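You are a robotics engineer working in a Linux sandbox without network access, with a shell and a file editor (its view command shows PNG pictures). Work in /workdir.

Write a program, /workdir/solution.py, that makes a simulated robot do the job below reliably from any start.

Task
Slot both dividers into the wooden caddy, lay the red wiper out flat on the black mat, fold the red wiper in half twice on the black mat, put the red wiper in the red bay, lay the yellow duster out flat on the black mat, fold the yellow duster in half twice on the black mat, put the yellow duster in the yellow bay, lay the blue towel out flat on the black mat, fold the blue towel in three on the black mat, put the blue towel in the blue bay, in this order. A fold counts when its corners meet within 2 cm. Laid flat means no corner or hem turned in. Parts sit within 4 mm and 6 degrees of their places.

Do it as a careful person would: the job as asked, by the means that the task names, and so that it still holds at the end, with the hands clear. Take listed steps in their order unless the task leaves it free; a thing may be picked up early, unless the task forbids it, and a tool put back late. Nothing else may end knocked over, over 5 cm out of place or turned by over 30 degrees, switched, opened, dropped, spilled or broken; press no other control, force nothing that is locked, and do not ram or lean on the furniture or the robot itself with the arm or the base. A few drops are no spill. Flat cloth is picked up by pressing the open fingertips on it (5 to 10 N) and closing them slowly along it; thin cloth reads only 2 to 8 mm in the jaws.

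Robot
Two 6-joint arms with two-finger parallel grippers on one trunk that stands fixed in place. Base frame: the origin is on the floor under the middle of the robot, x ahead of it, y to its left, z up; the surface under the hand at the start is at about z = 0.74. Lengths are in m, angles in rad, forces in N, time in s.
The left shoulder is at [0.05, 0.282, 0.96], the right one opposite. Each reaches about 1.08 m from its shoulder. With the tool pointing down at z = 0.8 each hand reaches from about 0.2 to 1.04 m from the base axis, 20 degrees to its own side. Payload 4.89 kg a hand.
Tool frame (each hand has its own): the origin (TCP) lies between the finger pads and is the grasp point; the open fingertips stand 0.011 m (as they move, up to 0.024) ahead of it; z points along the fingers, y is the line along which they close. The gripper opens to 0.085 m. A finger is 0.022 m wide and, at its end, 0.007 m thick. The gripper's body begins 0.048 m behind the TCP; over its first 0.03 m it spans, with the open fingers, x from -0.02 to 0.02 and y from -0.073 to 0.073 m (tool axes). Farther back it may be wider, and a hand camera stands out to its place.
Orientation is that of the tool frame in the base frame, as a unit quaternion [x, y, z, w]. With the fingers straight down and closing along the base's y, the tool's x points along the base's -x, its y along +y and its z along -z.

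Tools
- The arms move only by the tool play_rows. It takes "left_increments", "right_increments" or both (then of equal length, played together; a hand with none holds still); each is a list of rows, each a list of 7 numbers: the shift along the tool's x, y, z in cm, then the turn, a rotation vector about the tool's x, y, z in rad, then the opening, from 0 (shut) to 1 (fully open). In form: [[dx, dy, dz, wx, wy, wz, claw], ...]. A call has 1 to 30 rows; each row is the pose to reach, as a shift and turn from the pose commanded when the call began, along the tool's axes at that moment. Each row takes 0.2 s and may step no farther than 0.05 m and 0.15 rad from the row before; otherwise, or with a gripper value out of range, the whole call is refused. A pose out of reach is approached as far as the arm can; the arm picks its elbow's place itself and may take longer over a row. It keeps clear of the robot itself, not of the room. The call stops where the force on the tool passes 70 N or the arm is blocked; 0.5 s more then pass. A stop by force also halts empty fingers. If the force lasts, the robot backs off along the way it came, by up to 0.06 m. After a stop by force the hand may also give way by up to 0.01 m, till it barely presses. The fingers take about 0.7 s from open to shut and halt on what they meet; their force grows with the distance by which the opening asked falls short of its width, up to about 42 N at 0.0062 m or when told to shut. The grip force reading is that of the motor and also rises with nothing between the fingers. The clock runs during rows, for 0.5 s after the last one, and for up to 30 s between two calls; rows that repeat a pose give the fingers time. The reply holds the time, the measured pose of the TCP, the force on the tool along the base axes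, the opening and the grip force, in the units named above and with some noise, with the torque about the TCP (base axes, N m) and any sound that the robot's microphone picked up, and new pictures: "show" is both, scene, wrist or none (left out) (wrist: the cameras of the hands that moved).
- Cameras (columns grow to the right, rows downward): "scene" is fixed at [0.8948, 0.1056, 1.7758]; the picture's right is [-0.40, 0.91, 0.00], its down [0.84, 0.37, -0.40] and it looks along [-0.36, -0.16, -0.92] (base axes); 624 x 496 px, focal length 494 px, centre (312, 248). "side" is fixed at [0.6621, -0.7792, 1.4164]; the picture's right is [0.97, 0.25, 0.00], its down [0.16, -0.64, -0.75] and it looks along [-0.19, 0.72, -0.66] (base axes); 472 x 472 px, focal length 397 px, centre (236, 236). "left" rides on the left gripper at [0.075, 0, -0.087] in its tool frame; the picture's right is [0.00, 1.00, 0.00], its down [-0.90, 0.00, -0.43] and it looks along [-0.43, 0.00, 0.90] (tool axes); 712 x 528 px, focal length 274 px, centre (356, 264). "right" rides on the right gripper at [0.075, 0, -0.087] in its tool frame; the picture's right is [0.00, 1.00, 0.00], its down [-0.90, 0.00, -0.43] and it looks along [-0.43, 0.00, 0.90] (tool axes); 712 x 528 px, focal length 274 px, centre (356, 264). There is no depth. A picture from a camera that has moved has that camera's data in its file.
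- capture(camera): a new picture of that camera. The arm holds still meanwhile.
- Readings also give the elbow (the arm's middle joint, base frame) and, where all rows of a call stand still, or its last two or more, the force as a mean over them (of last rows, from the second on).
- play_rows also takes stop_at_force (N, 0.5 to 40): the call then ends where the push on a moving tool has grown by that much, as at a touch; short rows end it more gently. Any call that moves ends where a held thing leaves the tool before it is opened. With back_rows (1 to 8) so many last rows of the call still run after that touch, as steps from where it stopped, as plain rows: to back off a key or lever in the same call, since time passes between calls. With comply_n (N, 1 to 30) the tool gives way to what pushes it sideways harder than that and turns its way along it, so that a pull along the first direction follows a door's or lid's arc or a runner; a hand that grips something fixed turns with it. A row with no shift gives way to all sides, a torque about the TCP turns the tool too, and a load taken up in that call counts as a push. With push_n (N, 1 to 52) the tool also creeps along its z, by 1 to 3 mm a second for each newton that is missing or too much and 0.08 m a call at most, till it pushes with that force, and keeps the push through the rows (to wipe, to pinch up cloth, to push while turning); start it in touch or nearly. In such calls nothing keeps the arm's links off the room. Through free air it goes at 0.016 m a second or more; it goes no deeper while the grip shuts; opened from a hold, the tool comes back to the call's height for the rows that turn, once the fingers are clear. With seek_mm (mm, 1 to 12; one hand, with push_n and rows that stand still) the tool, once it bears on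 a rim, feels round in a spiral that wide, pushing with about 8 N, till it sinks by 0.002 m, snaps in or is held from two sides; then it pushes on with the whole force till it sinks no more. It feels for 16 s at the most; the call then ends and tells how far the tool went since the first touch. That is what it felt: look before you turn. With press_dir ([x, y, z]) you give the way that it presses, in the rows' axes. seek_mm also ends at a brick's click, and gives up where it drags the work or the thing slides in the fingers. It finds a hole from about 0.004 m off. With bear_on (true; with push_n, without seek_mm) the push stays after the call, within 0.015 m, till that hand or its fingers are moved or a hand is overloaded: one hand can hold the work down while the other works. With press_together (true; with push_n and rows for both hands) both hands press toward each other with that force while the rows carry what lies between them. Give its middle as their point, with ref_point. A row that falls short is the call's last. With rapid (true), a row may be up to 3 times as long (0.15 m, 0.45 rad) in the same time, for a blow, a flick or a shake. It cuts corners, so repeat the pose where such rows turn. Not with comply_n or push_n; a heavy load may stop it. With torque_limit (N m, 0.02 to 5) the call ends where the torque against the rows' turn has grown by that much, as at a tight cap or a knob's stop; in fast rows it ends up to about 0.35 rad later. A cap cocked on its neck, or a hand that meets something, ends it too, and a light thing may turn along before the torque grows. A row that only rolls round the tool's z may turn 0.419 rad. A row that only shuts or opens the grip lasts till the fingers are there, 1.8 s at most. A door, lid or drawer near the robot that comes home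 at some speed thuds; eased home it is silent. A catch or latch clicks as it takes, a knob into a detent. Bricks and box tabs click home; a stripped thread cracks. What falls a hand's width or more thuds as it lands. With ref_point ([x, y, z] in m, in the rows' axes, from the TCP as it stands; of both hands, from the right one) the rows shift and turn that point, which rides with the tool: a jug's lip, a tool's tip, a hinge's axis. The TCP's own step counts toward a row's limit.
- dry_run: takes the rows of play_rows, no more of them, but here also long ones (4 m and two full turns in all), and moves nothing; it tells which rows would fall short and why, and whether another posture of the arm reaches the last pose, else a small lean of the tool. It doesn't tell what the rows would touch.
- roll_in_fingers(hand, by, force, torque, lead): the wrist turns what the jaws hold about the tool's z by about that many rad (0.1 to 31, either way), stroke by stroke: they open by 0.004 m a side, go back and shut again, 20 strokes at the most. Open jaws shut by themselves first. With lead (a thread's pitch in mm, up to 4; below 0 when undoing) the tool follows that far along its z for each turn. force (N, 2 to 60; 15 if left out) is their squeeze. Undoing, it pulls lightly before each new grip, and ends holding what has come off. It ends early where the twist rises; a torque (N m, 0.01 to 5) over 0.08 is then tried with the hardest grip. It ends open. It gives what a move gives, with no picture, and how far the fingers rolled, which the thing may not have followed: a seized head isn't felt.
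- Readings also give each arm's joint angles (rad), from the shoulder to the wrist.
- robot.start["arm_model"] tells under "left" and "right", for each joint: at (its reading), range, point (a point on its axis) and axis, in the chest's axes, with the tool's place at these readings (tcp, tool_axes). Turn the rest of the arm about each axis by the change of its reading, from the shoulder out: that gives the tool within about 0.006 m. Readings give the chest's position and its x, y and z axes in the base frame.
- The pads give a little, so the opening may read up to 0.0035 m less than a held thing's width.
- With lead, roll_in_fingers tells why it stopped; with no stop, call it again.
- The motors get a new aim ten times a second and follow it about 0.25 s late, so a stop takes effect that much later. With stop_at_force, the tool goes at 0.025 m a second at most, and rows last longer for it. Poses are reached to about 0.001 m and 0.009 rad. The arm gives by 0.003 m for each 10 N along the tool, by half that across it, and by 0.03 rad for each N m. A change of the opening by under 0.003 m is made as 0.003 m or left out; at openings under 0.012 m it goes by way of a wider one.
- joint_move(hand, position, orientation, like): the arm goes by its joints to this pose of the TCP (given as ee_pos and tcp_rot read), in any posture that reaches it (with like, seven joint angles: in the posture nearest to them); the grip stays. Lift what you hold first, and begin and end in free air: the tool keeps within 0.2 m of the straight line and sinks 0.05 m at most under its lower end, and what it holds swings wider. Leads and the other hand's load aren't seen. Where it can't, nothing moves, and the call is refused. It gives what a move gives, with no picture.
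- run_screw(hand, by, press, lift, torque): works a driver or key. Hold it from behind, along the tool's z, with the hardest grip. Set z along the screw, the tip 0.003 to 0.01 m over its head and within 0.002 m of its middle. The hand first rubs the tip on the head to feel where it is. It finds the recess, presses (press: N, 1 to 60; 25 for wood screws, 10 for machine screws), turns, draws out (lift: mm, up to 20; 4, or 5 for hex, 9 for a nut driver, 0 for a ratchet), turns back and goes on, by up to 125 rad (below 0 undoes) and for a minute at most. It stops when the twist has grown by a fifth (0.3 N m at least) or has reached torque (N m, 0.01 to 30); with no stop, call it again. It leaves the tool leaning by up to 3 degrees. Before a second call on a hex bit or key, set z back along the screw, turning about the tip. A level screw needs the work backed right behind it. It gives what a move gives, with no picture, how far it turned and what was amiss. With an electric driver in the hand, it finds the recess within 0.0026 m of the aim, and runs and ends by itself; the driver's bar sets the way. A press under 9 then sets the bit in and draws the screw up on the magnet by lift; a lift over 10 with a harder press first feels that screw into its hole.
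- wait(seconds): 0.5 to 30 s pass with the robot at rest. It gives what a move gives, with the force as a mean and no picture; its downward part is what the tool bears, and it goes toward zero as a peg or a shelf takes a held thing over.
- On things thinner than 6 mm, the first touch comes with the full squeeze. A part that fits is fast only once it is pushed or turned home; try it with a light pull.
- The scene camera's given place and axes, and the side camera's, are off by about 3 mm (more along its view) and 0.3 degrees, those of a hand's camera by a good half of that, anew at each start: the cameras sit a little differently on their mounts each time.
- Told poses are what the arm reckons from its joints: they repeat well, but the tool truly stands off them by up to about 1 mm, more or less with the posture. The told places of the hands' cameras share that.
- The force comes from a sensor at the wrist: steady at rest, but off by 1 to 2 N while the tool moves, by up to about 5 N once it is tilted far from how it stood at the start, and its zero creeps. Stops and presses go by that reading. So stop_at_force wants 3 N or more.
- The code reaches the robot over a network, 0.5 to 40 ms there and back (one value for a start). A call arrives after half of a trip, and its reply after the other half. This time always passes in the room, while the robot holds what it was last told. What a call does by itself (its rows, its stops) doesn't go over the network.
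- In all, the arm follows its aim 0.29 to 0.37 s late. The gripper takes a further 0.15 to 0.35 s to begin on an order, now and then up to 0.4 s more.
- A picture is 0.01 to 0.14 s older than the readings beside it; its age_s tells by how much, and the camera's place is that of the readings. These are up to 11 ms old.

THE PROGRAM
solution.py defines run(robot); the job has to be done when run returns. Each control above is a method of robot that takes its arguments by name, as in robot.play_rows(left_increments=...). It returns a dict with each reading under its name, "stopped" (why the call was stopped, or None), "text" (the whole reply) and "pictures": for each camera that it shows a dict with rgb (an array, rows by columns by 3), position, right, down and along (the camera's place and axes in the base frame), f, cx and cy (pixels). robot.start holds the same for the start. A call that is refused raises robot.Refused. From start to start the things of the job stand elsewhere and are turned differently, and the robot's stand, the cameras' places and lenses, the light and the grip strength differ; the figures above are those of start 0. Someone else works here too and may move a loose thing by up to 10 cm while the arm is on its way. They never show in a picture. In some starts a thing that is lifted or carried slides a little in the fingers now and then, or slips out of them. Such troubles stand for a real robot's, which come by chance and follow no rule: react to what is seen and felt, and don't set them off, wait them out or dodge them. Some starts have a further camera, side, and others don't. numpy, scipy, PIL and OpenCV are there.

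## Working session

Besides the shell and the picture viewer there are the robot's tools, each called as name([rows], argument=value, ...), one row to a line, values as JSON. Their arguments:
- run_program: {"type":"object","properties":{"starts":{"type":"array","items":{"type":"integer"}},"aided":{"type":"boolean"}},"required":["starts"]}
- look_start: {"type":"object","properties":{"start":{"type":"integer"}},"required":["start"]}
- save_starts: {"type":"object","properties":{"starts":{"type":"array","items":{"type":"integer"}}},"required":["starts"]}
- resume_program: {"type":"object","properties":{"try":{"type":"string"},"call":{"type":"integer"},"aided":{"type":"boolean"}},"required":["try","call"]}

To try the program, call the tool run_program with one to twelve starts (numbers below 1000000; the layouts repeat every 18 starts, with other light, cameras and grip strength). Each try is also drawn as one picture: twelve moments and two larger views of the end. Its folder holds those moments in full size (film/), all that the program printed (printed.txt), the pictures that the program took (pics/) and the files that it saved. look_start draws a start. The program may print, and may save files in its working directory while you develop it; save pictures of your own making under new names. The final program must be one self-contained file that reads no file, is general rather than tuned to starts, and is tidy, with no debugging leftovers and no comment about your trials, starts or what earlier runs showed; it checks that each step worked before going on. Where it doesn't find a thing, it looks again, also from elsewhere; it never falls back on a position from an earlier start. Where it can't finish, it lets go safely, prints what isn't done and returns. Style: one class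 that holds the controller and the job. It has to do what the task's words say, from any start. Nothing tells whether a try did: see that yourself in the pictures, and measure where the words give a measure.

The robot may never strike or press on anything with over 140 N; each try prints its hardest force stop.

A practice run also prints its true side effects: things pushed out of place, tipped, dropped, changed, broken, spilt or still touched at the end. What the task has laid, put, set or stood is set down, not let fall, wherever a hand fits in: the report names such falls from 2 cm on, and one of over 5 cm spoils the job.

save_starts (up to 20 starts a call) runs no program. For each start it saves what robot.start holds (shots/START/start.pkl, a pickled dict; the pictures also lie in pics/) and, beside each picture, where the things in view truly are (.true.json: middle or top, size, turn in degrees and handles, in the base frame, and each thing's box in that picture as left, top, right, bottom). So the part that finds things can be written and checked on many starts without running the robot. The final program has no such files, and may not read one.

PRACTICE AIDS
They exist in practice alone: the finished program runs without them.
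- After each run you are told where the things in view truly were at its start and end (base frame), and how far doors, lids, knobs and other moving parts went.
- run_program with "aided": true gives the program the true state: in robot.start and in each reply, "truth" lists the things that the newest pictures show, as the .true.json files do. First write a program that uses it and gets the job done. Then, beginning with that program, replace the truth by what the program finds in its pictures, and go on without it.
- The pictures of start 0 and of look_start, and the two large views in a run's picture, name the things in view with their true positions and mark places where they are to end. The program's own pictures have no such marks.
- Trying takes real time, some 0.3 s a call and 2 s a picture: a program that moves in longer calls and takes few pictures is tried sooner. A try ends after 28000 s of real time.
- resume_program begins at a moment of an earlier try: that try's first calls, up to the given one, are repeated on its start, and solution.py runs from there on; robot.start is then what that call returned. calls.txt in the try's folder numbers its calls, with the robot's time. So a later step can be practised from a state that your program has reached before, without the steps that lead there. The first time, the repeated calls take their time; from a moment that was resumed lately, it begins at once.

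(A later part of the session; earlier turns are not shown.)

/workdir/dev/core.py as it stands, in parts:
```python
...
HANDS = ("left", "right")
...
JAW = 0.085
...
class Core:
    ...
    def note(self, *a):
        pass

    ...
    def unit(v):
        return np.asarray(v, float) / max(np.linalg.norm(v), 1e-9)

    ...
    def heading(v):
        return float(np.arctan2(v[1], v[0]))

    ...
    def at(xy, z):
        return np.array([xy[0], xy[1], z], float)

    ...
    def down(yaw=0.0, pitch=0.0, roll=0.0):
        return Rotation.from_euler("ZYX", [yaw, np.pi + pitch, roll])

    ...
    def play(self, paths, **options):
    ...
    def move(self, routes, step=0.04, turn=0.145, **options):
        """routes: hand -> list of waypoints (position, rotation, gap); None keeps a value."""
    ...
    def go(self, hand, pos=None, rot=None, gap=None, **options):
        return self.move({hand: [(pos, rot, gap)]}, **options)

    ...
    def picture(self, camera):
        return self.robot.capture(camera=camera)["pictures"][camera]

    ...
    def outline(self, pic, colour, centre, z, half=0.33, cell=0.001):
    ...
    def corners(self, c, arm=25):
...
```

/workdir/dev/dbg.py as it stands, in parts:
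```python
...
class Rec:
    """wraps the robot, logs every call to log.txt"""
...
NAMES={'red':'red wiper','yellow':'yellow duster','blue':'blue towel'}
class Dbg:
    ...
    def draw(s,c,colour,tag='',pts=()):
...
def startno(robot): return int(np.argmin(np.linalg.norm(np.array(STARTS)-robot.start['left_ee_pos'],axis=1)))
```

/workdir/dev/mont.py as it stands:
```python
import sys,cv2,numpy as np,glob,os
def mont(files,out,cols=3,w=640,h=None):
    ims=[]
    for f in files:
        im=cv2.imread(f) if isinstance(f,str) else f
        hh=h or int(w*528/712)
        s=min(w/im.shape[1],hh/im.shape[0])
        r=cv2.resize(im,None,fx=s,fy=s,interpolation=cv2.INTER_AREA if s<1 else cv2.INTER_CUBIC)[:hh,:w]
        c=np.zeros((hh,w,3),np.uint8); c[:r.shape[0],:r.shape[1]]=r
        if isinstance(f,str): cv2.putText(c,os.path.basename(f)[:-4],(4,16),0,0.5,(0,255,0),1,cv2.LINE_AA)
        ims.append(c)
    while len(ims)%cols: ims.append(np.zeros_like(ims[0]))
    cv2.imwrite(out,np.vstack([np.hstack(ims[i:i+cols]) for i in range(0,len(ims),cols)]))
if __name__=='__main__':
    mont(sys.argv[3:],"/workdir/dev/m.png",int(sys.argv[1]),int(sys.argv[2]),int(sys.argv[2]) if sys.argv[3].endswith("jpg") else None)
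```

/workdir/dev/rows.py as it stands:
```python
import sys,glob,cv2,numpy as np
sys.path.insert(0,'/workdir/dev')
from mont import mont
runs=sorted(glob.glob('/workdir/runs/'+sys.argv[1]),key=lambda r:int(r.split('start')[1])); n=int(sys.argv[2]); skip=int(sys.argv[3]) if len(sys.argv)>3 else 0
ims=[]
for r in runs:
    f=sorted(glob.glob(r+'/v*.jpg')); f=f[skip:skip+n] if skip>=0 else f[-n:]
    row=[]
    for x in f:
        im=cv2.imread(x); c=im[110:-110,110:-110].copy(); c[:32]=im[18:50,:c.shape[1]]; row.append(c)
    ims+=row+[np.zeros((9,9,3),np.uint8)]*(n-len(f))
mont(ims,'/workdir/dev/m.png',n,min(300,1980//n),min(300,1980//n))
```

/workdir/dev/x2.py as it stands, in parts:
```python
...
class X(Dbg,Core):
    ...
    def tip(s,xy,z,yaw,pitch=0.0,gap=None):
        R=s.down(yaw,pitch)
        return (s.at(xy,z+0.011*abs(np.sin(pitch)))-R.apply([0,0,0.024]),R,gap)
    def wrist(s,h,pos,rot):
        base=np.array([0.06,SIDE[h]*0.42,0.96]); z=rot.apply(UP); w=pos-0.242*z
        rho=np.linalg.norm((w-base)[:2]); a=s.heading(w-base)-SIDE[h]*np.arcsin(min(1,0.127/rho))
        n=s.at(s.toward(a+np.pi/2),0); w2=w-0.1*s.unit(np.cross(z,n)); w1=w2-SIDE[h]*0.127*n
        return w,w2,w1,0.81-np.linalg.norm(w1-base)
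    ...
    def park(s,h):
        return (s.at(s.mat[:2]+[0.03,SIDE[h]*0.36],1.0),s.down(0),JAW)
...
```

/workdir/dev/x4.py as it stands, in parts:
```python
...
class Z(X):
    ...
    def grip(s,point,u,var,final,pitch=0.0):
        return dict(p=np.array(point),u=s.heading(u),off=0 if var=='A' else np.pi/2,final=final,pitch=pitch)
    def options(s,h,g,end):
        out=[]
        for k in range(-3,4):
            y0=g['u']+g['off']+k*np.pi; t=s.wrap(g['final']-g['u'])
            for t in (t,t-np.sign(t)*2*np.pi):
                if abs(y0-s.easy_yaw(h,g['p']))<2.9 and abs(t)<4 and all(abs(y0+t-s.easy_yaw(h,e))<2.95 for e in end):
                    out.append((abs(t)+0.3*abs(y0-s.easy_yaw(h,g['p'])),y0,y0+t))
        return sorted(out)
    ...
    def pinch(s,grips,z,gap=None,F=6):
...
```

run_program(starts=[0,1,2,3,4,5,6,7,9,11], aided=true)

```text
start 0: the program ran to its end; ended at 221 s after 75 calls; force stops 0; side effects: none; picture: runs/012_start0/film.png
truly, at the start (base frame, m): long divider middle [0.747, -0.226, 0.772], turned -93.0 degrees; short divider middle [0.707, -0.224, 0.772], turned -93.0 degrees; red wiper middle [0.679, 0.157, 0.757], its own corners [[0.66, 0.254, 0.741], [0.626, 0.16, 0.741], [0.69, 0.133, 0.756], [0.663, 0.202, 0.76]], 22% lying open; black mat top [0.412, 0.125, 0.744], turned -90.0 degrees; red bay top [0.372, -0.155, 0.746], turned -90.0 degrees; yellow duster middle [0.84, 0.041, 0.757], its own corners [[0.856, 0.148, 0.744], [0.843, 0.069, 0.741], [0.777, -0.064, 0.741], [0.908, 0.047, 0.741]], 27% lying open; yellow bay top [0.562, -0.155, 0.746], turned -90.0 degrees; blue towel middle [0.606, 0.414, 0.757], its own corners [[0.647, 0.501, 0.741], [0.653, 0.398, 0.741], [0.601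, 0.326, 0.741], [0.5, 0.364, 0.741]], 27% lying open; blue bay top [0.467, -0.31, 0.746], turned -90.0 degrees; wooden caddy middle [0.467, -0.225, 0.762], turned -90.0 degrees; divider rest middle [0.727, -0.225, 0.752], turned -93.0 degrees; red scrap tray middle [0.627, 0.565, 0.756], turned -90.0 degrees
truly, at the end (base frame, m): long divider middle [0.747, -0.226, 0.772], turned -93.0 degrees; short divider middle [0.707, -0.224, 0.772], turned -93.0 degrees; red wiper middle [0.37, 0.204, 0.755], its own corners [[0.409, 0.156, 0.748], [0.341, 0.116, 0.752], [0.402, 0.189, 0.751], [0.408, 0.298, 0.746]], 43% lying open; black mat top [0.412, 0.125, 0.744], turned -90.0 degrees; red bay top [0.372, -0.155, 0.746], turned -90.0 degrees; yellow duster middle [0.84, 0.041, 0.757], its own corners [[0.856, 0.148, 0.744], [0.843, 0.069, 0.741], [0.777, -0.064, 0.741], [0.908, 0.047, 0.741]], 27% lying open; yellow bay top [0.562, -0.155, 0.746], turned -90.0 degrees; blue towel middle [0.606, 0.414, 0.757], its own corners [[0.647, 0.501, 0.741], [0.653, 0.398, 0.741], [0.601, 0.326, 0.741], [0.5, 0.364, 0.741]], 27% lying open; blue bay top [0.467, -0.31, 0.746], turned -90.0 degrees; wooden caddy middle [0.467, -0.225, 0.762], turned -90.0 degrees; divider rest middle [0.727, -0.225, 0.752], turned -93.0 degrees; short stitching lock middle [0.622, -0.54, 0.748], turned -96.0 degrees

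start 1: the program ran to its end; ended at 214 s after 95 calls; force stops 0; side effects: none; picture: runs/012_start1/film.png
truly, at the start (base frame, m): long divider middle [0.806, -0.235, 0.772], turned -95.0 degrees; short divider middle [0.766, -0.232, 0.772], turned -95.0 degrees; red wiper middle [0.73, -0.007, 0.757], its own corners [[0.682, 0.086, 0.741], [0.691, -0.011, 0.741], [0.792, -0.046, 0.741], [0.757, 0.059, 0.741]], 25% lying open; black mat top [0.462, 0.025, 0.744], turned -90.0 degrees; red bay top [0.422, -0.255, 0.746], turned -90.0 degrees; yellow duster middle [0.959, 0.036, 0.754], its own corners [[0.949, 0.148, 0.745], [0.959, 0.052, 0.741], [0.945, -0.09, 0.741], [1.03, 0.049, 0.741]], 26% lying open; yellow bay top [0.612, -0.255, 0.746], turned -90.0 degrees; blue towel middle [0.72, 0.284, 0.754], its own corners [[0.732, 0.382, 0.741], [0.773, 0.289, 0.741], [0.73, 0.195, 0.741], [0.595, 0.231, 0.741]], 33% lying open; blue bay top [0.517, -0.41, 0.746], turned -90.0 degrees; wooden caddy middle [0.517, -0.325, 0.762], turned -90.0 degrees; divider rest middle [0.786, -0.234, 0.752], turned -95.0 degrees
truly, at the end (base frame, m): long divider middle [0.806, -0.235, 0.772], turned -95.0 degrees; short divider middle [0.766, -0.232, 0.772], turned -95.0 degrees; red wiper middle [0.71, -0.011, 0.755], its own corners [[0.682, 0.087, 0.741], [0.693, -0.013, 0.741], [0.752, -0.101, 0.741], [0.755, 0.055, 0.741]], 22% lying open; black mat top [0.462, 0.025, 0.744], turned -90.0 degrees; red bay top [0.422, -0.255, 0.746], turned -90.0 degrees; yellow duster middle [0.449, 0.05, 0.746], its own corners [[0.332, 0.155, 0.745], [0.336, -0.077, 0.747], [0.579, -0.062, 0.745], [0.537, 0.154, 0.745]], 92% lying open; yellow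 bay top [0.612, -0.255, 0.746], turned -90.0 degrees; blue towel middle [0.72, 0.284, 0.754], its own corners [[0.732, 0.382, 0.741], [0.773, 0.289, 0.741], [0.73, 0.195, 0.741], [0.595, 0.231, 0.741]], 33% lying open; blue bay top [0.517, -0.41, 0.746], turned -90.0 degrees; wooden caddy middle [0.517, -0.325, 0.762], turned -90.0 degrees; divider rest middle [0.786, -0.234, 0.752], turned -95.0 degrees; short stitching lock middle [0.672, -0.64, 0.748], turned -96.0 degrees

start 2: the program ran to its end; ended at 215 s after 79 calls; force stops 0; side effects: none; picture: runs/012_start2/film.png
truly, at the start (base frame, m): long divider middle [0.865, -0.258, 0.772], turned -88.0 degrees; short divider middle [0.825, -0.259, 0.772], turned -88.0 degrees; red wiper middle [0.769, 0.092, 0.758], its own corners [[0.74, 0.187, 0.756], [0.711, 0.093, 0.741], [0.817, 0.056, 0.741], [0.773, 0.172, 0.741]], 27% lying open; black mat top [0.512, 0.075, 0.744], turned -90.0 degrees; red bay top [0.472, -0.205, 0.746], turned -90.0 degrees; yellow duster middle [0.967, 0.114, 0.754], its own corners [[0.963, 0.228, 0.741], [0.952, 0.137, 0.74], [0.959, -0.035, 0.741], [0.984, 0.149, 0.75]], 25% lying open; yellow bay top [0.662, -0.205, 0.746], turned -90.0 degrees; blue towel middle [0.684, 0.349, 0.756], its own corners [[0.716, 0.425, 0.741], [0.714, 0.32, 0.741], [0.681, 0.248, 0.741], [0.562, 0.387, 0.742]], 35% lying open; blue bay top [0.567, -0.36, 0.746], turned -90.0 degrees; wooden caddy middle [0.567, -0.275, 0.762], turned -90.0 degrees; red scrap tray middle [0.727, 0.515, 0.756], turned -90.0 degrees; divider rest middle [0.845, -0.259, 0.752], turned -88.0 degrees; blue impeller middle [0.677, 0.64, 0.758], turned -78.0 degrees
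truly, at the end (base frame, m): long divider middle [0.865, -0.258, 0.772], turned -88.0 degrees; short divider middle [0.825, -0.259, 0.772], turned -88.0 degrees; red wiper middle [0.769, 0.092, 0.758], its own corners [[0.74, 0.187, 0.756], [0.711, 0.093, 0.741], [0.817, 0.056, 0.741], [0.773, 0.172, 0.741]], 27% lying open; black mat top [0.512, 0.075, 0.744], turned -90.0 degrees; red bay top [0.472, -0.205, 0.746], turned -90.0 degrees; yellow duster middle [0.967, 0.114, 0.754], its own corners [[0.963, 0.228, 0.741], [0.952, 0.137, 0.74], [0.959, -0.035, 0.741], [0.984, 0.149, 0.75]], 25% lying open; yellow bay top [0.662, -0.205, 0.746], turned -90.0 degrees; blue towel middle [0.476, 0.126, 0.75], its own corners [[0.462, 0.314, 0.757], [0.455, 0.171, 0.745], [0.559, -0.046, 0.762], [0.447, 0.101, 0.756]], 47% lying open; blue bay top [0.567, -0.36, 0.746], turned -90.0 degrees; wooden caddy middle [0.567, -0.275, 0.762], turned -90.0 degrees; divider rest middle [0.845, -0.259, 0.752], turned -88.0 degrees; short stitching lock middle [0.722, -0.59, 0.748], turned -96.0 degrees

start 3: the program ran to its end; ended at 175 s after 73 calls; force stops 0; side effects: none; picture: runs/012_start3/film.png
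truly, at the start (base frame, m): long divider middle [0.759, -0.328, 0.772], turned -72.0 degrees; short divider middle [0.721, -0.34, 0.772], turned -72.0 degrees; red wiper middle [0.678, 0.01, 0.754], its own corners [[0.61, 0.095, 0.741], [0.616, 0.013, 0.741], [0.701, -0.025, 0.741], [0.677, 0.074, 0.745]], 30% lying open; black mat top [0.412, 0.025, 0.744], turned -90.0 degrees; red bay top [0.372, -0.255, 0.746], turned -90.0 degrees; yellow duster middle [0.821, 0.035, 0.753], its own corners [[0.815, 0.149, 0.743], [0.803, 0.058, 0.74], [0.768, -0.093, 0.741], [0.904, 0.06, 0.741]], 32% lying open; yellow bay top [0.562, -0.255, 0.746], turned -90.0 degrees; blue towel middle [0.629, 0.283, 0.758], its own corners [[0.653, 0.384, 0.741], [0.683, 0.272, 0.741], [0.654, 0.191, 0.741], [0.504, 0.235, 0.741]], 33% lying open; blue bay top [0.467, -0.41, 0.746], turned -90.0 degrees; wooden caddy middle [0.467, -0.325, 0.762], turned -90.0 degrees; divider rest middle [0.74, -0.334, 0.752], turned -72.0 degrees; red scrap tray middle [0.627, 0.465, 0.756], turned -90.0 degrees
truly, at the end (base frame, m): long divider middle [0.759, -0.328, 0.772], turned -72.0 degrees; short divider middle [0.721, -0.34, 0.772], turned -72.0 degrees; red wiper middle [0.369, 0.121, 0.756], its own corners [[0.288, 0.016, 0.745], [0.427, 0.075, 0.745], [0.367, 0.275, 0.741], [0.437, 0.095, 0.745]], 33% lying open; black mat top [0.412, 0.025, 0.744], turned -90.0 degrees; red bay top [0.372, -0.255, 0.746], turned -90.0 degrees; yellow duster middle [0.821, 0.035, 0.753], its own corners [[0.815, 0.149, 0.743], [0.803, 0.058, 0.74], [0.768, -0.093, 0.741], [0.904, 0.06, 0.741]], 32% lying open; yellow bay top [0.562, -0.255, 0.746], turned -90.0 degrees; blue towel middle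 [0.629, 0.283, 0.758], its own corners [[0.653, 0.384, 0.741], [0.683, 0.272, 0.741], [0.654, 0.191, 0.741], [0.504, 0.235, 0.741]], 33% lying open; blue bay top [0.467, -0.41, 0.746], turned -90.0 degrees; wooden caddy middle [0.467, -0.325, 0.762], turned -90.0 degrees; divider rest middle [0.74, -0.334, 0.752], turned -72.0 degrees; short stitching lock middle [0.622, -0.64, 0.748], turned -96.0 degrees

start 4: the program ran to its end; ended at 171 s after 71 calls; force stops 0; side effects: none; picture: runs/012_start4/film.png
truly, at the start (base frame, m): long divider middle [0.807, -0.296, 0.772], turned -84.0 degrees; short divider middle [0.767, -0.3, 0.772], turned -84.0 degrees; red wiper middle [0.713, 0.046, 0.756], its own corners [[0.658, 0.137, 0.741], [0.666, 0.048, 0.741], [0.756, 0.022, 0.741], [0.737, 0.111, 0.743]], 22% lying open; black mat top [0.462, 0.025, 0.744], turned -90.0 degrees; red bay top [0.422, -0.255, 0.746], turned -90.0 degrees; yellow duster middle [0.926, 0.032, 0.754], its own corners [[0.902, 0.147, 0.741], [0.901, 0.059, 0.741], [0.915, -0.089, 0.741], [1.004, 0.055, 0.741]], 30% lying open; yellow bay top [0.612, -0.255, 0.746], turned -90.0 degrees; blue towel middle [0.677, 0.297, 0.757], its own corners [[0.746, 0.383, 0.741], [0.731, 0.27, 0.741], [0.674, 0.212, 0.741], [0.557, 0.255, 0.741]], 30% lying open; blue bay top [0.517, -0.41, 0.746], turned -90.0 degrees; divider rest middle [0.787, -0.298, 0.752], turned -84.0 degrees; wooden caddy middle [0.517, -0.325, 0.762], turned -90.0 degrees; short stitching lock middle [0.672, -0.64, 0.748], turned -96.0 degrees; long stitching lock middle [0.802, -0.64, 0.748], turned -87.0 degrees; long stitching lock middle [0.672, -0.69, 0.748], turned -90.0 degrees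; medium stitching lock middle [0.802, -0.69, 0.748], turned -93.0 degrees
truly, at the end (base frame, m): long divider middle [0.807, -0.296, 0.772], turned -84.0 degrees; short divider middle [0.767, -0.3, 0.772], turned -84.0 degrees; red wiper middle [0.712, 0.045, 0.755], its own corners [[0.658, 0.136, 0.741], [0.666, 0.048, 0.741], [0.751, 0.013, 0.741], [0.738, 0.111, 0.743]], 22% lying open; black mat top [0.462, 0.025, 0.744], turned -90.0 degrees; red bay top [0.422, -0.255, 0.746], turned -90.0 degrees; yellow duster middle [0.446, 0.121, 0.752], its own corners [[0.461, 0.003, 0.745], [0.406, 0.096, 0.745], [0.424, 0.233, 0.741], [0.43, 0.066, 0.745]], 39% lying open; yellow bay top [0.612, -0.255, 0.746], turned -90.0 degrees; blue towel middle [0.677, 0.297, 0.757], its own corners [[0.746, 0.383, 0.741], [0.731, 0.27, 0.741], [0.674, 0.212, 0.741], [0.557, 0.255, 0.741]], 30% lying open; blue bay top [0.517, -0.41, 0.746], turned -90.0 degrees; wooden caddy middle [0.517, -0.325, 0.762], turned -90.0 degrees; divider rest middle [0.787, -0.298, 0.752], turned -84.0 degrees; short stitching lock middle [0.672, -0.64, 0.748], turned -96.0 degrees

start 5: the program ran to its end; ended at 208 s after 93 calls; force stops 0; side effects: none; picture: runs/012_start5/film.png
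truly, at the start (base frame, m): long divider middle [0.761, -0.22, 0.772], turned -88.0 degrees; short divider middle [0.721, -0.221, 0.772], turned -88.0 degrees; red wiper middle [0.653, 0.142, 0.754], its own corners [[0.596, 0.221, 0.741], [0.612, 0.161, 0.741], [0.692, 0.138, 0.763], [0.605, 0.202, 0.748]], 25% lying open; black mat top [0.412, 0.125, 0.744], turned -90.0 degrees; red bay top [0.372, -0.155, 0.746], turned -90.0 degrees; yellow duster middle [0.87, 0.131, 0.754], its own corners [[0.867, 0.245, 0.743], [0.844, 0.157, 0.74], [0.877, -0.004, 0.741], [0.867, 0.17, 0.76]], 21% lying open; yellow bay top [0.562, -0.155, 0.746], turned -90.0 degrees; blue towel middle [0.619, 0.416, 0.759], its own corners [[0.63, 0.484, 0.744], [0.669, 0.4, 0.741], [0.603, 0.33, 0.741], [0.506, 0.376, 0.741]], 27% lying open; blue bay top [0.467, -0.31, 0.746], turned -90.0 degrees; divider rest middle [0.741, -0.221, 0.752], turned -88.0 degrees; wooden caddy middle [0.467, -0.225, 0.762], turned -90.0 degrees; red scrap tray middle [0.627, 0.565, 0.756], turned -90.0 degrees
truly, at the end (base frame, m): long divider middle [0.761, -0.22, 0.772], turned -88.0 degrees; short divider middle [0.721, -0.221, 0.772], turned -88.0 degrees; red wiper middle [0.65, 0.136, 0.753], its own corners [[0.595, 0.219, 0.741], [0.612, 0.162, 0.741], [0.677, 0.13, 0.773], [0.597, 0.192, 0.742]], 27% lying open; black mat top [0.412, 0.125, 0.744], turned -90.0 degrees; red bay top [0.372, -0.155, 0.746], turned -90.0 degrees; yellow duster middle [0.87, 0.131, 0.754], its own corners [[0.867, 0.245, 0.743], [0.844, 0.157, 0.74], [0.877, -0.004, 0.741], [0.867, 0.17, 0.76]], 21% lying open; yellow bay top [0.562, -0.155, 0.746], turned -90.0 degrees; blue towel middle [0.359,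 0.176, 0.754], its own corners [[0.409, 0.049, 0.745], [0.338, 0.149, 0.746], [0.363, 0.351, 0.752], [0.373, 0.182, 0.747]], 38% lying open; blue bay top [0.467, -0.31, 0.746], turned -90.0 degrees; wooden caddy middle [0.467, -0.225, 0.762], turned -90.0 degrees; divider rest middle [0.741, -0.221, 0.752], turned -88.0 degrees; short stitching lock middle [0.622, -0.54, 0.748], turned -96.0 degrees

start 6: the program ran to its end; ended at 215 s after 93 calls; force stops 0; side effects: none; picture: runs/012_start6/film.png
truly, at the start (base frame, m): long divider middle [0.863, -0.186, 0.772], turned -86.0 degrees; short divider middle [0.823, -0.188, 0.772], turned -86.0 degrees; red wiper middle [0.763, 0.116, 0.756], its own corners [[0.716, 0.207, 0.741], [0.713, 0.115, 0.741], [0.804, 0.081, 0.741], [0.779, 0.192, 0.741]], 25% lying open; black mat top [0.512, 0.075, 0.744], turned -90.0 degrees; red bay top [0.472, -0.205, 0.746], turned -90.0 degrees; yellow duster middle [0.978, 0.13, 0.754], its own corners [[0.94, 0.242, 0.741], [0.98, 0.147, 0.74], [0.982, 0.005, 0.741], [1.061, 0.168, 0.741]], 35% lying open; yellow bay top [0.662, -0.205, 0.746], turned -90.0 degrees; blue towel middle [0.725, 0.375, 0.756], its own corners [[0.764, 0.456, 0.741], [0.782, 0.364, 0.742], [0.708, 0.29, 0.741], [0.629, 0.365, 0.741]], 28% lying open; blue bay top [0.567, -0.36, 0.746], turned -90.0 degrees; wooden caddy middle [0.567, -0.275, 0.762], turned -90.0 degrees; red scrap tray middle [0.727, 0.515, 0.756], turned -90.0 degrees; divider rest middle [0.843, -0.187, 0.752], turned -86.0 degrees; short stitching lock middle [0.722, -0.59, 0.748], turned -96.0 degrees; long stitching lock middle [0.722, -0.64, 0.748], turned -90.0 degrees; long stitching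 lock middle [0.852, -0.59, 0.748], turned -87.0 degrees; blue impeller middle [0.677, 0.64, 0.758], turned -78.0 degrees
truly, at the end (base frame, m): long divider middle [0.863, -0.186, 0.772], turned -86.0 degrees; short divider middle [0.823, -0.188, 0.772], turned -86.0 degrees; red wiper middle [0.469, 0.148, 0.752], its own corners [[0.465, 0.134, 0.748], [0.488, 0.044, 0.745], [0.47, 0.107, 0.753], [0.459, 0.296, 0.741]], 54% lying open; black mat top [0.512, 0.075, 0.744], turned -90.0 degrees; red bay top [0.472, -0.205, 0.746], turned -90.0 degrees; yellow duster middle [0.978, 0.13, 0.754], its own corners [[0.94, 0.242, 0.741], [0.98, 0.147, 0.74], [0.982, 0.005, 0.741], [1.061, 0.168, 0.741]], 35% lying open; yellow bay top [0.662, -0.205, 0.746], turned -90.0 degrees; blue towel middle [0.725, 0.375, 0.756], its own corners [[0.764, 0.456, 0.741], [0.782, 0.364, 0.742], [0.708, 0.29, 0.741], [0.629, 0.365, 0.741]], 28% lying open; blue bay top [0.567, -0.36, 0.746], turned -90.0 degrees; wooden caddy middle [0.567, -0.275, 0.762], turned -90.0 degrees; divider rest middle [0.843, -0.187, 0.752], turned -86.0 degrees; short stitching lock middle [0.722, -0.59, 0.748], turned -96.0 degrees

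start 7: the program ran to its end; ended at 217 s after 81 calls; force stops 0; side effects: none; picture: runs/012_start7/film.png
truly, at the start (base frame, m): long divider middle [0.693, -0.311, 0.772], turned -100.0 degrees; short divider middle [0.654, -0.304, 0.772], turned -100.0 degrees; red wiper middle [0.625, -0.038, 0.756], its own corners [[0.586, 0.06, 0.76], [0.564, -0.022, 0.741], [0.666, -0.074, 0.741], [0.629, 0.037, 0.743]], 24% lying open; black mat top [0.362, -0.025, 0.744], turned -90.0 degrees; red bay top [0.322, -0.305, 0.746], turned -90.0 degrees; yellow duster middle [0.802, -0.02, 0.753], its own corners [[0.811, 0.097, 0.741], [0.782, 0.007, 0.74], [0.746, -0.125, 0.741], [0.829, 0.009, 0.778]], 23% lying open; yellow bay top [0.512, -0.305, 0.746], turned -90.0 degrees; blue towel middle [0.586, 0.245, 0.757], its own corners [[0.622, 0.317, 0.741], [0.583, 0.241, 0.741], [0.557, 0.151, 0.741], [0.473, 0.203, 0.741]], 27% lying open; blue bay top [0.417, -0.46, 0.746], turned -90.0 degrees; divider rest middle [0.673, -0.307, 0.752], turned -100.0 degrees; wooden caddy middle [0.417, -0.375, 0.762], turned -90.0 degrees
truly, at the end (base frame, m): long divider middle [0.693, -0.311, 0.772], turned -100.0 degrees; short divider middle [0.654, -0.304, 0.772], turned -100.0 degrees; red wiper middle [0.624, -0.038, 0.756], its own corners [[0.586, 0.06, 0.76], [0.564, -0.022, 0.741], [0.667, -0.077, 0.741], [0.629, 0.037, 0.743]], 25% lying open; black mat top [0.362, -0.025, 0.744], turned -90.0 degrees; red bay top [0.322, -0.305, 0.746], turned -90.0 degrees; yellow duster middle [0.33, 0.034, 0.755], its own corners [[0.322, 0.207, 0.741], [0.291, -0.016, 0.748], [0.329, -0.114, 0.758], [0.347, -0.002, 0.751]], 39% lying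 open; yellow bay top [0.512, -0.305, 0.746], turned -90.0 degrees; blue towel middle [0.586, 0.245, 0.757], its own corners [[0.622, 0.317, 0.741], [0.583, 0.241, 0.741], [0.557, 0.151, 0.741], [0.473, 0.203, 0.741]], 27% lying open; blue bay top [0.417, -0.46, 0.746], turned -90.0 degrees; wooden caddy middle [0.417, -0.375, 0.762], turned -90.0 degrees; divider rest middle [0.673, -0.307, 0.752], turned -100.0 degrees; short stitching lock middle [0.572, -0.69, 0.748], turned -96.0 degrees

start 9: the program ran to its end; ended at 211 s after 102 calls; force stops 0; side effects: none; picture: runs/012_start9/film.png
truly, at the start (base frame, m): long divider middle [0.884, -0.261, 0.772], turned -75.0 degrees; short divider middle [0.845, -0.272, 0.772], turned -75.0 degrees; red wiper middle [0.755, 0.108, 0.756], its own corners [[0.705, 0.199, 0.759], [0.694, 0.117, 0.741], [0.8, 0.088, 0.741], [0.738, 0.187, 0.745]], 21% lying open; black mat top [0.512, 0.075, 0.744], turned -90.0 degrees; red bay top [0.472, -0.205, 0.746], turned -90.0 degrees; yellow duster middle [0.954, 0.109, 0.756], its own corners [[0.992, 0.213, 0.743], [0.954, 0.131, 0.74], [0.879, 0.003, 0.741], [0.961, 0.138, 0.777]], 23% lying open; yellow bay top [0.662, -0.205, 0.746], turned -90.0 degrees; blue towel middle [0.748, 0.371, 0.756], its own corners [[0.781, 0.459, 0.741], [0.807, 0.351, 0.742], [0.753, 0.256, 0.744], [0.641, 0.367, 0.741]], 29% lying open; blue bay top [0.567, -0.36, 0.746], turned -90.0 degrees; wooden caddy middle [0.567, -0.275, 0.762], turned -90.0 degrees; red scrap tray middle [0.727, 0.515, 0.756], turned -90.0 degrees; divider rest middle [0.864, -0.267, 0.752], turned -75.0 degrees
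truly, at the end (base frame, m): long divider middle [0.884, -0.261, 0.772], turned -75.0 degrees; short divider middle [0.845, -0.272, 0.772], turned -75.0 degrees; red wiper middle [0.444, 0.207, 0.76], its own corners [[0.452, 0.1, 0.761], [0.379, 0.179, 0.757], [0.412, 0.18, 0.745], [0.465, 0.31, 0.741]], 26% lying open; black mat top [0.512, 0.075, 0.744], turned -90.0 degrees; red bay top [0.472, -0.205, 0.746], turned -90.0 degrees; yellow duster middle [0.954, 0.109, 0.756], its own corners [[0.992, 0.213, 0.743], [0.954, 0.131, 0.74], [0.879, 0.003, 0.741], [0.961, 0.138, 0.777]], 23% lying open; yellow bay top [0.662, -0.205, 0.746], turned -90.0 degrees; blue towel middle [0.748, 0.371, 0.756], its own corners [[0.781, 0.459, 0.741], [0.807, 0.351, 0.742], [0.753, 0.256, 0.744], [0.641, 0.367, 0.741]], 29% lying open; blue bay top [0.567, -0.36, 0.746], turned -90.0 degrees; wooden caddy middle [0.567, -0.275, 0.762], turned -90.0 degrees; divider rest middle [0.864, -0.267, 0.752], turned -75.0 degrees; short stitching lock middle [0.722, -0.59, 0.748], turned -96.0 degrees

start 11: the program ran to its end; ended at 177 s after 82 calls; force stops 0; side effects: none; picture: runs/012_start11/film.png
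truly, at the start (base frame, m): long divider middle [0.863, -0.236, 0.772], turned -90.0 degrees; short divider middle [0.823, -0.236, 0.772], turned -90.0 degrees; red wiper middle [0.771, 0.062, 0.756], its own corners [[0.714, 0.152, 0.755], [0.718, 0.065, 0.741], [0.816, 0.028, 0.741], [0.743, 0.114, 0.764]], 23% lying open; black mat top [0.512, 0.075, 0.744], turned -90.0 degrees; red bay top [0.472, -0.205, 0.746], turned -90.0 degrees; yellow duster middle [0.967, 0.075, 0.756], its own corners [[0.954, 0.179, 0.741], [0.952, 0.088, 0.741], [0.941, -0.056, 0.741], [1.036, 0.113, 0.741]], 29% lying open; yellow bay top [0.662, -0.205, 0.746], turned -90.0 degrees; blue towel middle [0.729, 0.341, 0.755], its own corners [[0.731, 0.412, 0.748], [0.772, 0.351, 0.742], [0.783, 0.266, 0.741], [0.625, 0.291, 0.741]], 27% lying open; blue bay top [0.567, -0.36, 0.746], turned -90.0 degrees; wooden caddy middle [0.567, -0.275, 0.762], turned -90.0 degrees; divider rest middle [0.843, -0.236, 0.752], turned -90.0 degrees; short stitching lock middle [0.722, -0.59, 0.748], turned -96.0 degrees; red scrap tray middle [0.727, 0.515, 0.756], turned -90.0 degrees
truly, at the end (base frame, m): long divider middle [0.863, -0.236, 0.772], turned -90.0 degrees; short divider middle [0.823, -0.236, 0.772], turned -90.0 degrees; red wiper middle [0.77, 0.062, 0.755], its own corners [[0.704, 0.146, 0.746], [0.718, 0.065, 0.741], [0.816, 0.028, 0.741], [0.744, 0.119, 0.755]], 24% lying open; black mat top [0.512, 0.075, 0.744], turned -90.0 degrees; red bay top [0.472, -0.205, 0.746], turned -90.0 degrees; yellow duster middle [0.967, 0.075, 0.756], its own corners [[0.954, 0.179, 0.741], [0.952, 0.088, 0.741], [0.941, -0.056, 0.741], [1.036, 0.113, 0.741]], 29% lying open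; yellow bay top [0.662, -0.205, 0.746], turned -90.0 degrees; blue towel middle [0.481, 0.122, 0.747], its own corners [[0.455, 0.192, 0.745], [0.54, 0.291, 0.753], [0.635, 0.036, 0.747], [0.411, -0.039, 0.747]], 85% lying open; blue bay top [0.567, -0.36, 0.746], turned -90.0 degrees; wooden caddy middle [0.567, -0.275, 0.762], turned -90.0 degrees; divider rest middle [0.843, -0.236, 0.752], turned -90.0 degrees; short stitching lock middle [0.722, -0.59, 0.748], turned -96.0 degrees
```

```bash
cd /workdir; grep -o "lies_open': [0-9.]*" runs/012*/log.txt | awk -F'[/: ]' '{a[$2]=a[$2]" "$NF} END{for(k in a) print k,a[k]}' | sort; python dev/rows.py '012_start[0-5]' 9 0
```

```text
012_start0  0.22 0.24 0.3 0.38 0.39 0.36 0.39 0.33 0.43
012_start1  0.26 0.39 0.5 0.71 0.95 0.94 0.93 0.94 0.92
012_start11  0.27 0.61 0.26 0.42 0.43 0.66 0.83 0.84 0.85
012_start2  0.35 0.52 0.47 0.38 0.4 0.45 0.47 0.38 0.47
012_start3  0.3 0.39 0.45 0.43 0.43 0.37 0.43 0.37 0.33
012_start4  0.3 0.4 0.49 0.43 0.48 0.41 0.4 0.4 0.39
012_start5  0.27 0.71 0.96 0.94 0.59 0.76 0.81 0.43 0.38
012_start6  0.25 0.4 0.37 0.36 0.58 0.66 0.59 0.57 0.54
012_start7  0.23 0.38 0.38 0.36 0.37 0.39 0.36 0.3 0.39
012_start9  0.21 0.27 0.48 0.39 0.33 0.35 0.35 0.3 0.26
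```

View /workdir/dev/m.png

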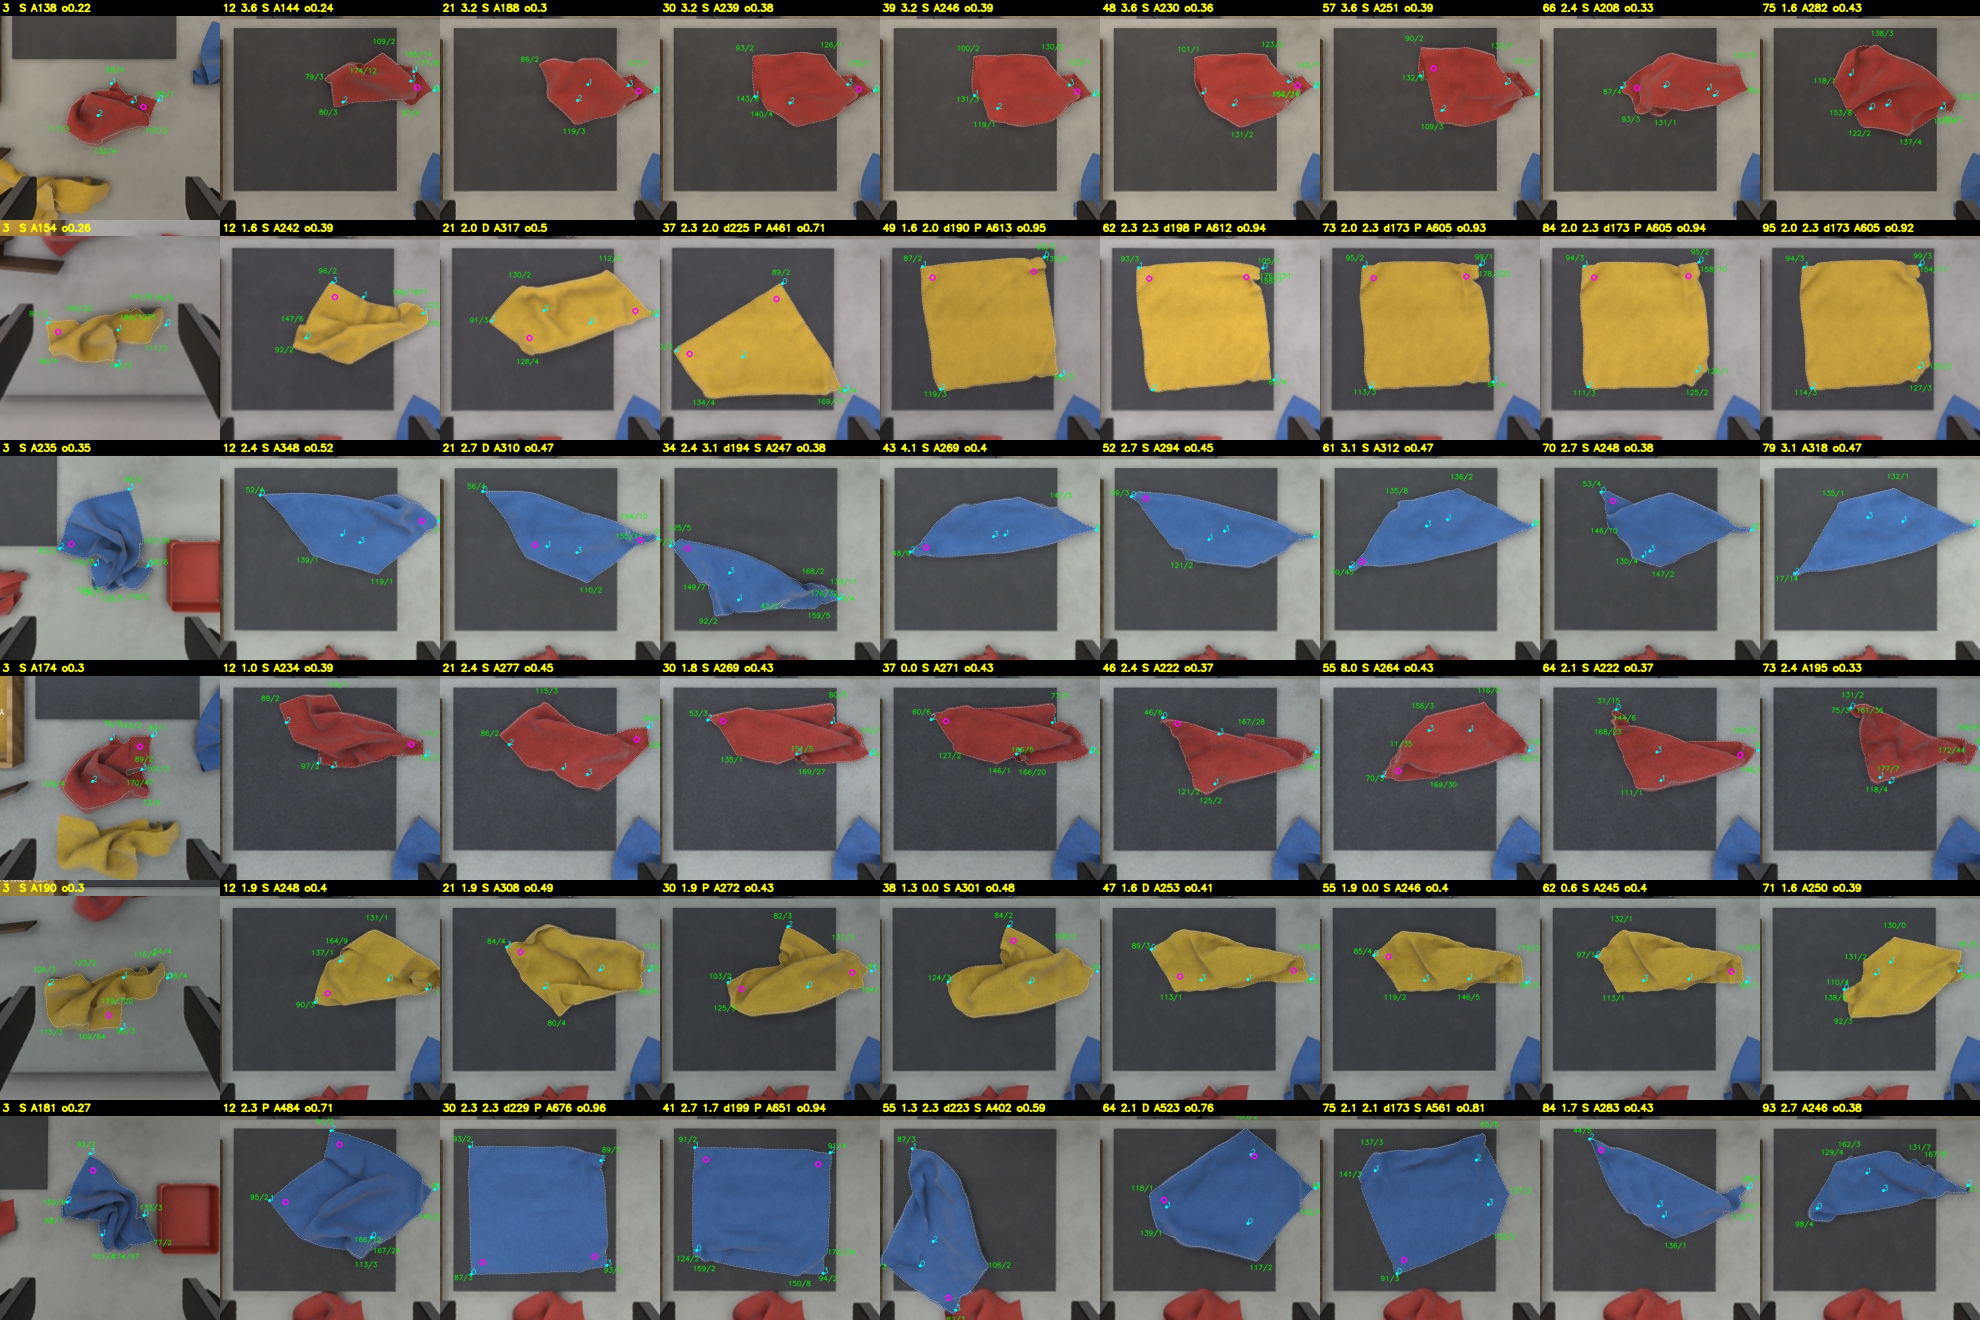

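```bash
cd /workdir; grep -h "span" runs/012*/log.txt | cut -c1-150; grep -h STOP runs/012*/log.txt | wc -l; mkdir -p /tmp/x; python - <<'E'
import re
s=open('dev/rows.py').read()
s=s.replace("runs=sorted(glob.glob('/workdir/runs/'+sys.argv[1]),key=lambda r:int(r.split('start')[1]))","a=sys.argv[1].split(':'); runs=sorted(glob.glob('/workdir/runs/'+a[0]+'*'),key=lambda r:int(r.split('start')[1])); runs=[r for r in runs if len(a)<2 or r.split('start')[1] in a[1].split(',')]")
open('dev/rows.py','w').write(s)
E
python dev/rows.py '012:6,7,9,11' 9 0
```

```text
  * span 0.2254 [0.4, 0.4, 1.1, 0.9, 1.0, 1.7, 3.5]
  * span 0.1902 [-0.4, 0.6, 5.0]
  * span 0.1979 [0.4, 1.0, 1.1, 6.7]
  * span 0.173 [0.7, 4.7]
  * span 0.173 [0.5, 4.5]
  * span 0.173 [-0.3, 2.4]
  * span 0.2175 [-0.2, 1.2, 0.3, 0.8, 0.2, 1.4]
  * span 0.194 [-0.2, 0.4, 1.0, 1.7]
  * span 0.229 [0.7, 1.1, 0.6, 0.5, 1.6, 1.2, 0.9, 0.8, 5.2]
  * span 0.1987 [0.1, 1.7]
  * span 0.2233 [0.1, 0.3, 0.9, 1.0, 0.7]
  * span 0.173 [-0.5, 1.0]
  * span 0.2552 [-0.1, -0.7, 0.6, 1.3, 0.4, 0.6, 0.7, 3.1]
  * span 0.2016 [-0.9, 0.2, 0.4, 0.6]
  * span 0.3277 [0.4, 1.1, 0.6, 1.3, 1.0, 0.5, 0.8, 1.2, 0.8, 1.1, 0.9, 1.2, 1.2, 1.2, 1.1, 0.6, 0.7, 1.0, 0.7, 1.1]
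4
```

View /workdir/dev/m.png

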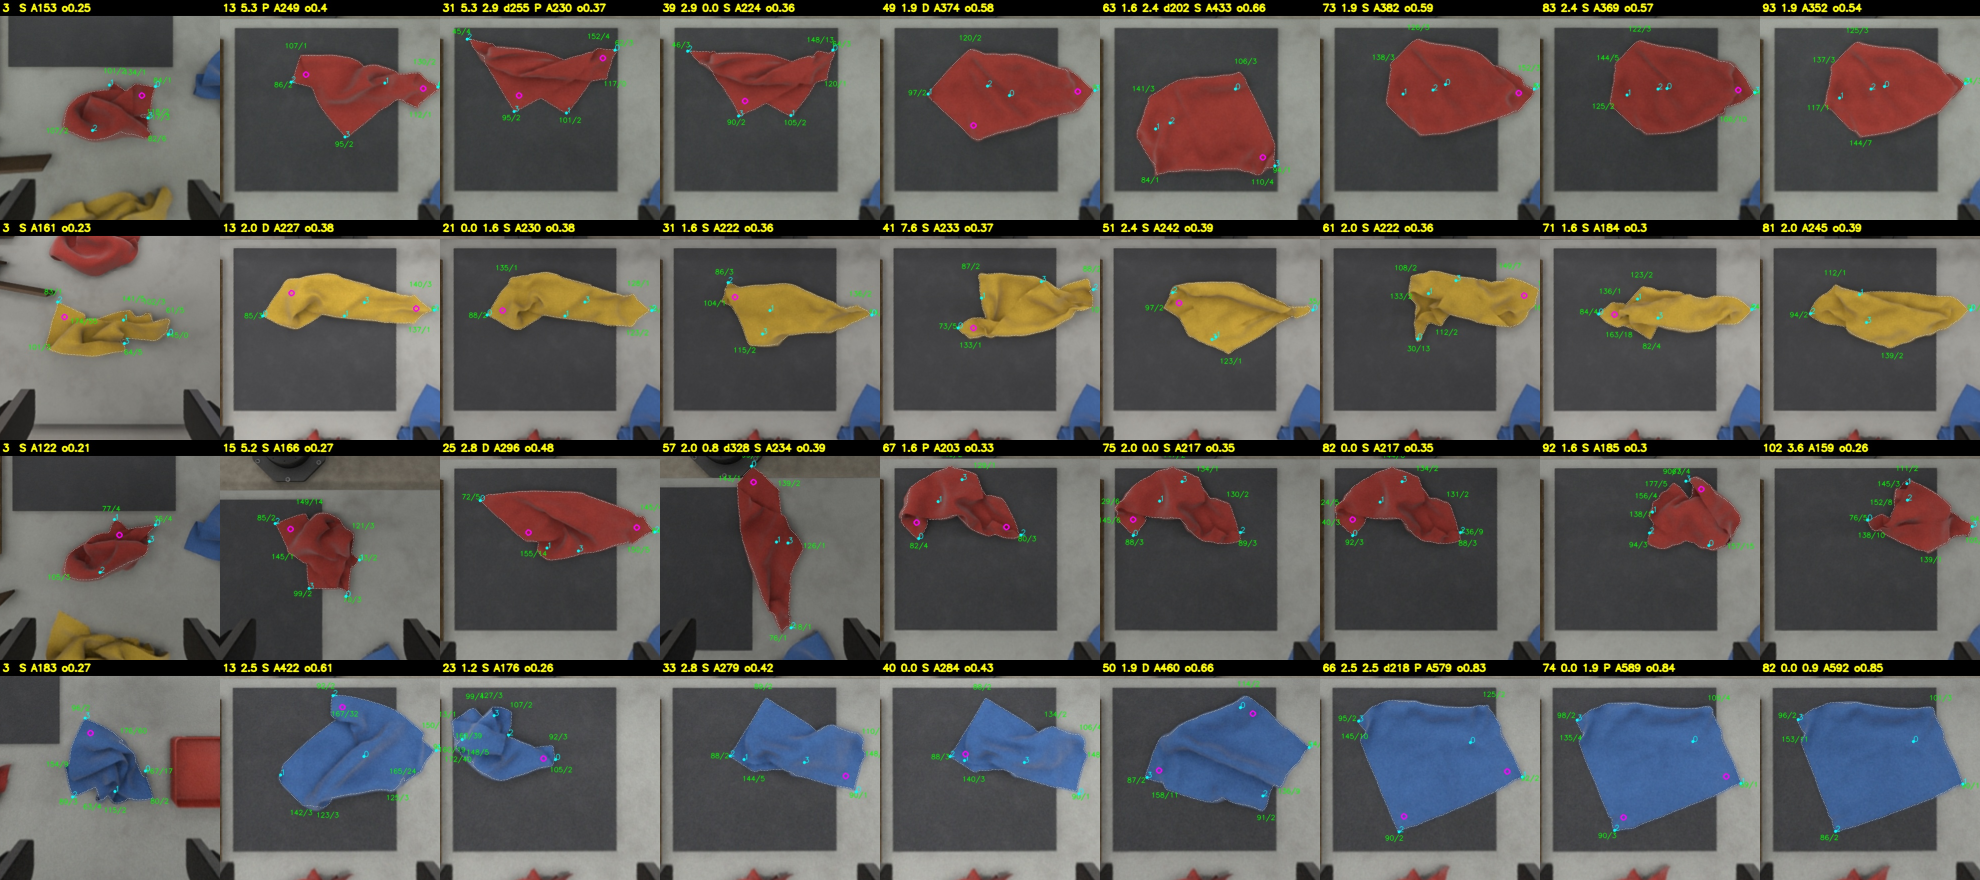

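```bash
cd /workdir
cat > dev/e12.py <<'E'
def run(robot):
    k=startno(robot); r=Rec(robot); s=Z(r); s.mat=m=np.array(r.T['black mat']['top'])
    colour,ci,var={5:('blue',3,'B'),2:('blue',2,'A'),1:('yellow',2,'A'),4:('yellow',3,'B'),3:('red',0,'A'),6:('yellow',3,'B')}[k]; s.colour=colour; h='left'; z=0.741
    s.move({h:[s.park(h)] for h in HANDS})
    T=r.T[NAMES[colour]]; cen=np.array(T['centre'])[:2]
    s.go('left',s.at([min(cen[0]-0.02,0.76),cen[1]],1.0),s.down(0),JAW)
    c=s.outline(s.picture('left'),colour,cen,0.743)
    kk=min(s.corners(c),key=lambda q:np.linalg.norm(q['point']-T['own_corners'][ci][:2]))
    g=s.grip(kk['point']+kk['inward']*0.03,kk['inward'],var,-np.pi/2)
    for t in(0,0.15,0.3,0.45,0.6):
        y=s.heading(g['p']-[0.06,0.42])
        if s.wrist(h,*s.tip(g['p'],z+0.07,y,-t)[:2])[3]>0: break
    if t: g.update(pitch=-t,y0=y,y1=-np.pi/2)
    else: g['y0'],g['y1']=s.options(h,g,[m])[0][1:]
    s.pinch({h:g},z,0.036)
    P=lambda y,z,a,x=-0.02:s.tip(m[:2]+[x,y],m[2]+z,g['y1']+a,0,0.0)
    s.move({h:[s.pos[h]+s.at(s.unit(m[:2]-g['p'])*0.08,0.17),P(0.05,0.42,0)]})
    s.go('right',m+[-0.02,-0.17,0.2],s.down(-np.pi/2,1.8),JAW)
    for a in(0,1.57):
        s.move({h:[P(0.05,0.42,a)]*3}); im=s.picture('right')['rgb'][:,92:620,::-1]; im=cv2.copyMakeBorder(cv2.resize(im,(441,441)),110,110,110,110,0); cv2.imwrite(f'v{r.n:03d}.jpg',im); s.note('hang',(np.array(r.T[NAMES[colour]]['own_corners'])-s.pos[h]))
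    def see(tag):
        s.go('right',m+[0,-0.08,0.3],s.down(0),step=0.049)
        c=s.outline(s.picture('right'),colour,m[:2]+[0,0.03],m[2]+0.002); s.draw(c,colour,tag)
    def up(y,a,z=0.37): s.move({h:[P(y,z,a)],'right':[(m+[0,-0.42,0.3],s.down(0))]},step=0.049)
    for a in(0,1.57,3.14):
        up(-0.17,a); s.move({h:[P(-0.02,0.28,a),P(0.19,0.04,a),P(0.22,0.03,a)]},step=0.04); see(f'slow{a}')
    for a in(3.14,1.57,0):
        up(0.12,a,0.35); s.play({h:[P(y,z,a) for y,z in((0,0.35),(-0.14,0.35),(-0.02,0.28),(0.08,0.18),(0.17,0.08),(0.22,0.03))]},rapid=True); see(f'fling{a}')
    up(0,0); s.move({h:[P(0,0.12,0),P(0.17,0.04,0)]},step=0.04); see('heap')
E
cat dev/core.py dev/dbg.py dev/x2.py dev/x4.py dev/e12.py > solution.py; python -c "import solution"
```

```text
(no output)
```

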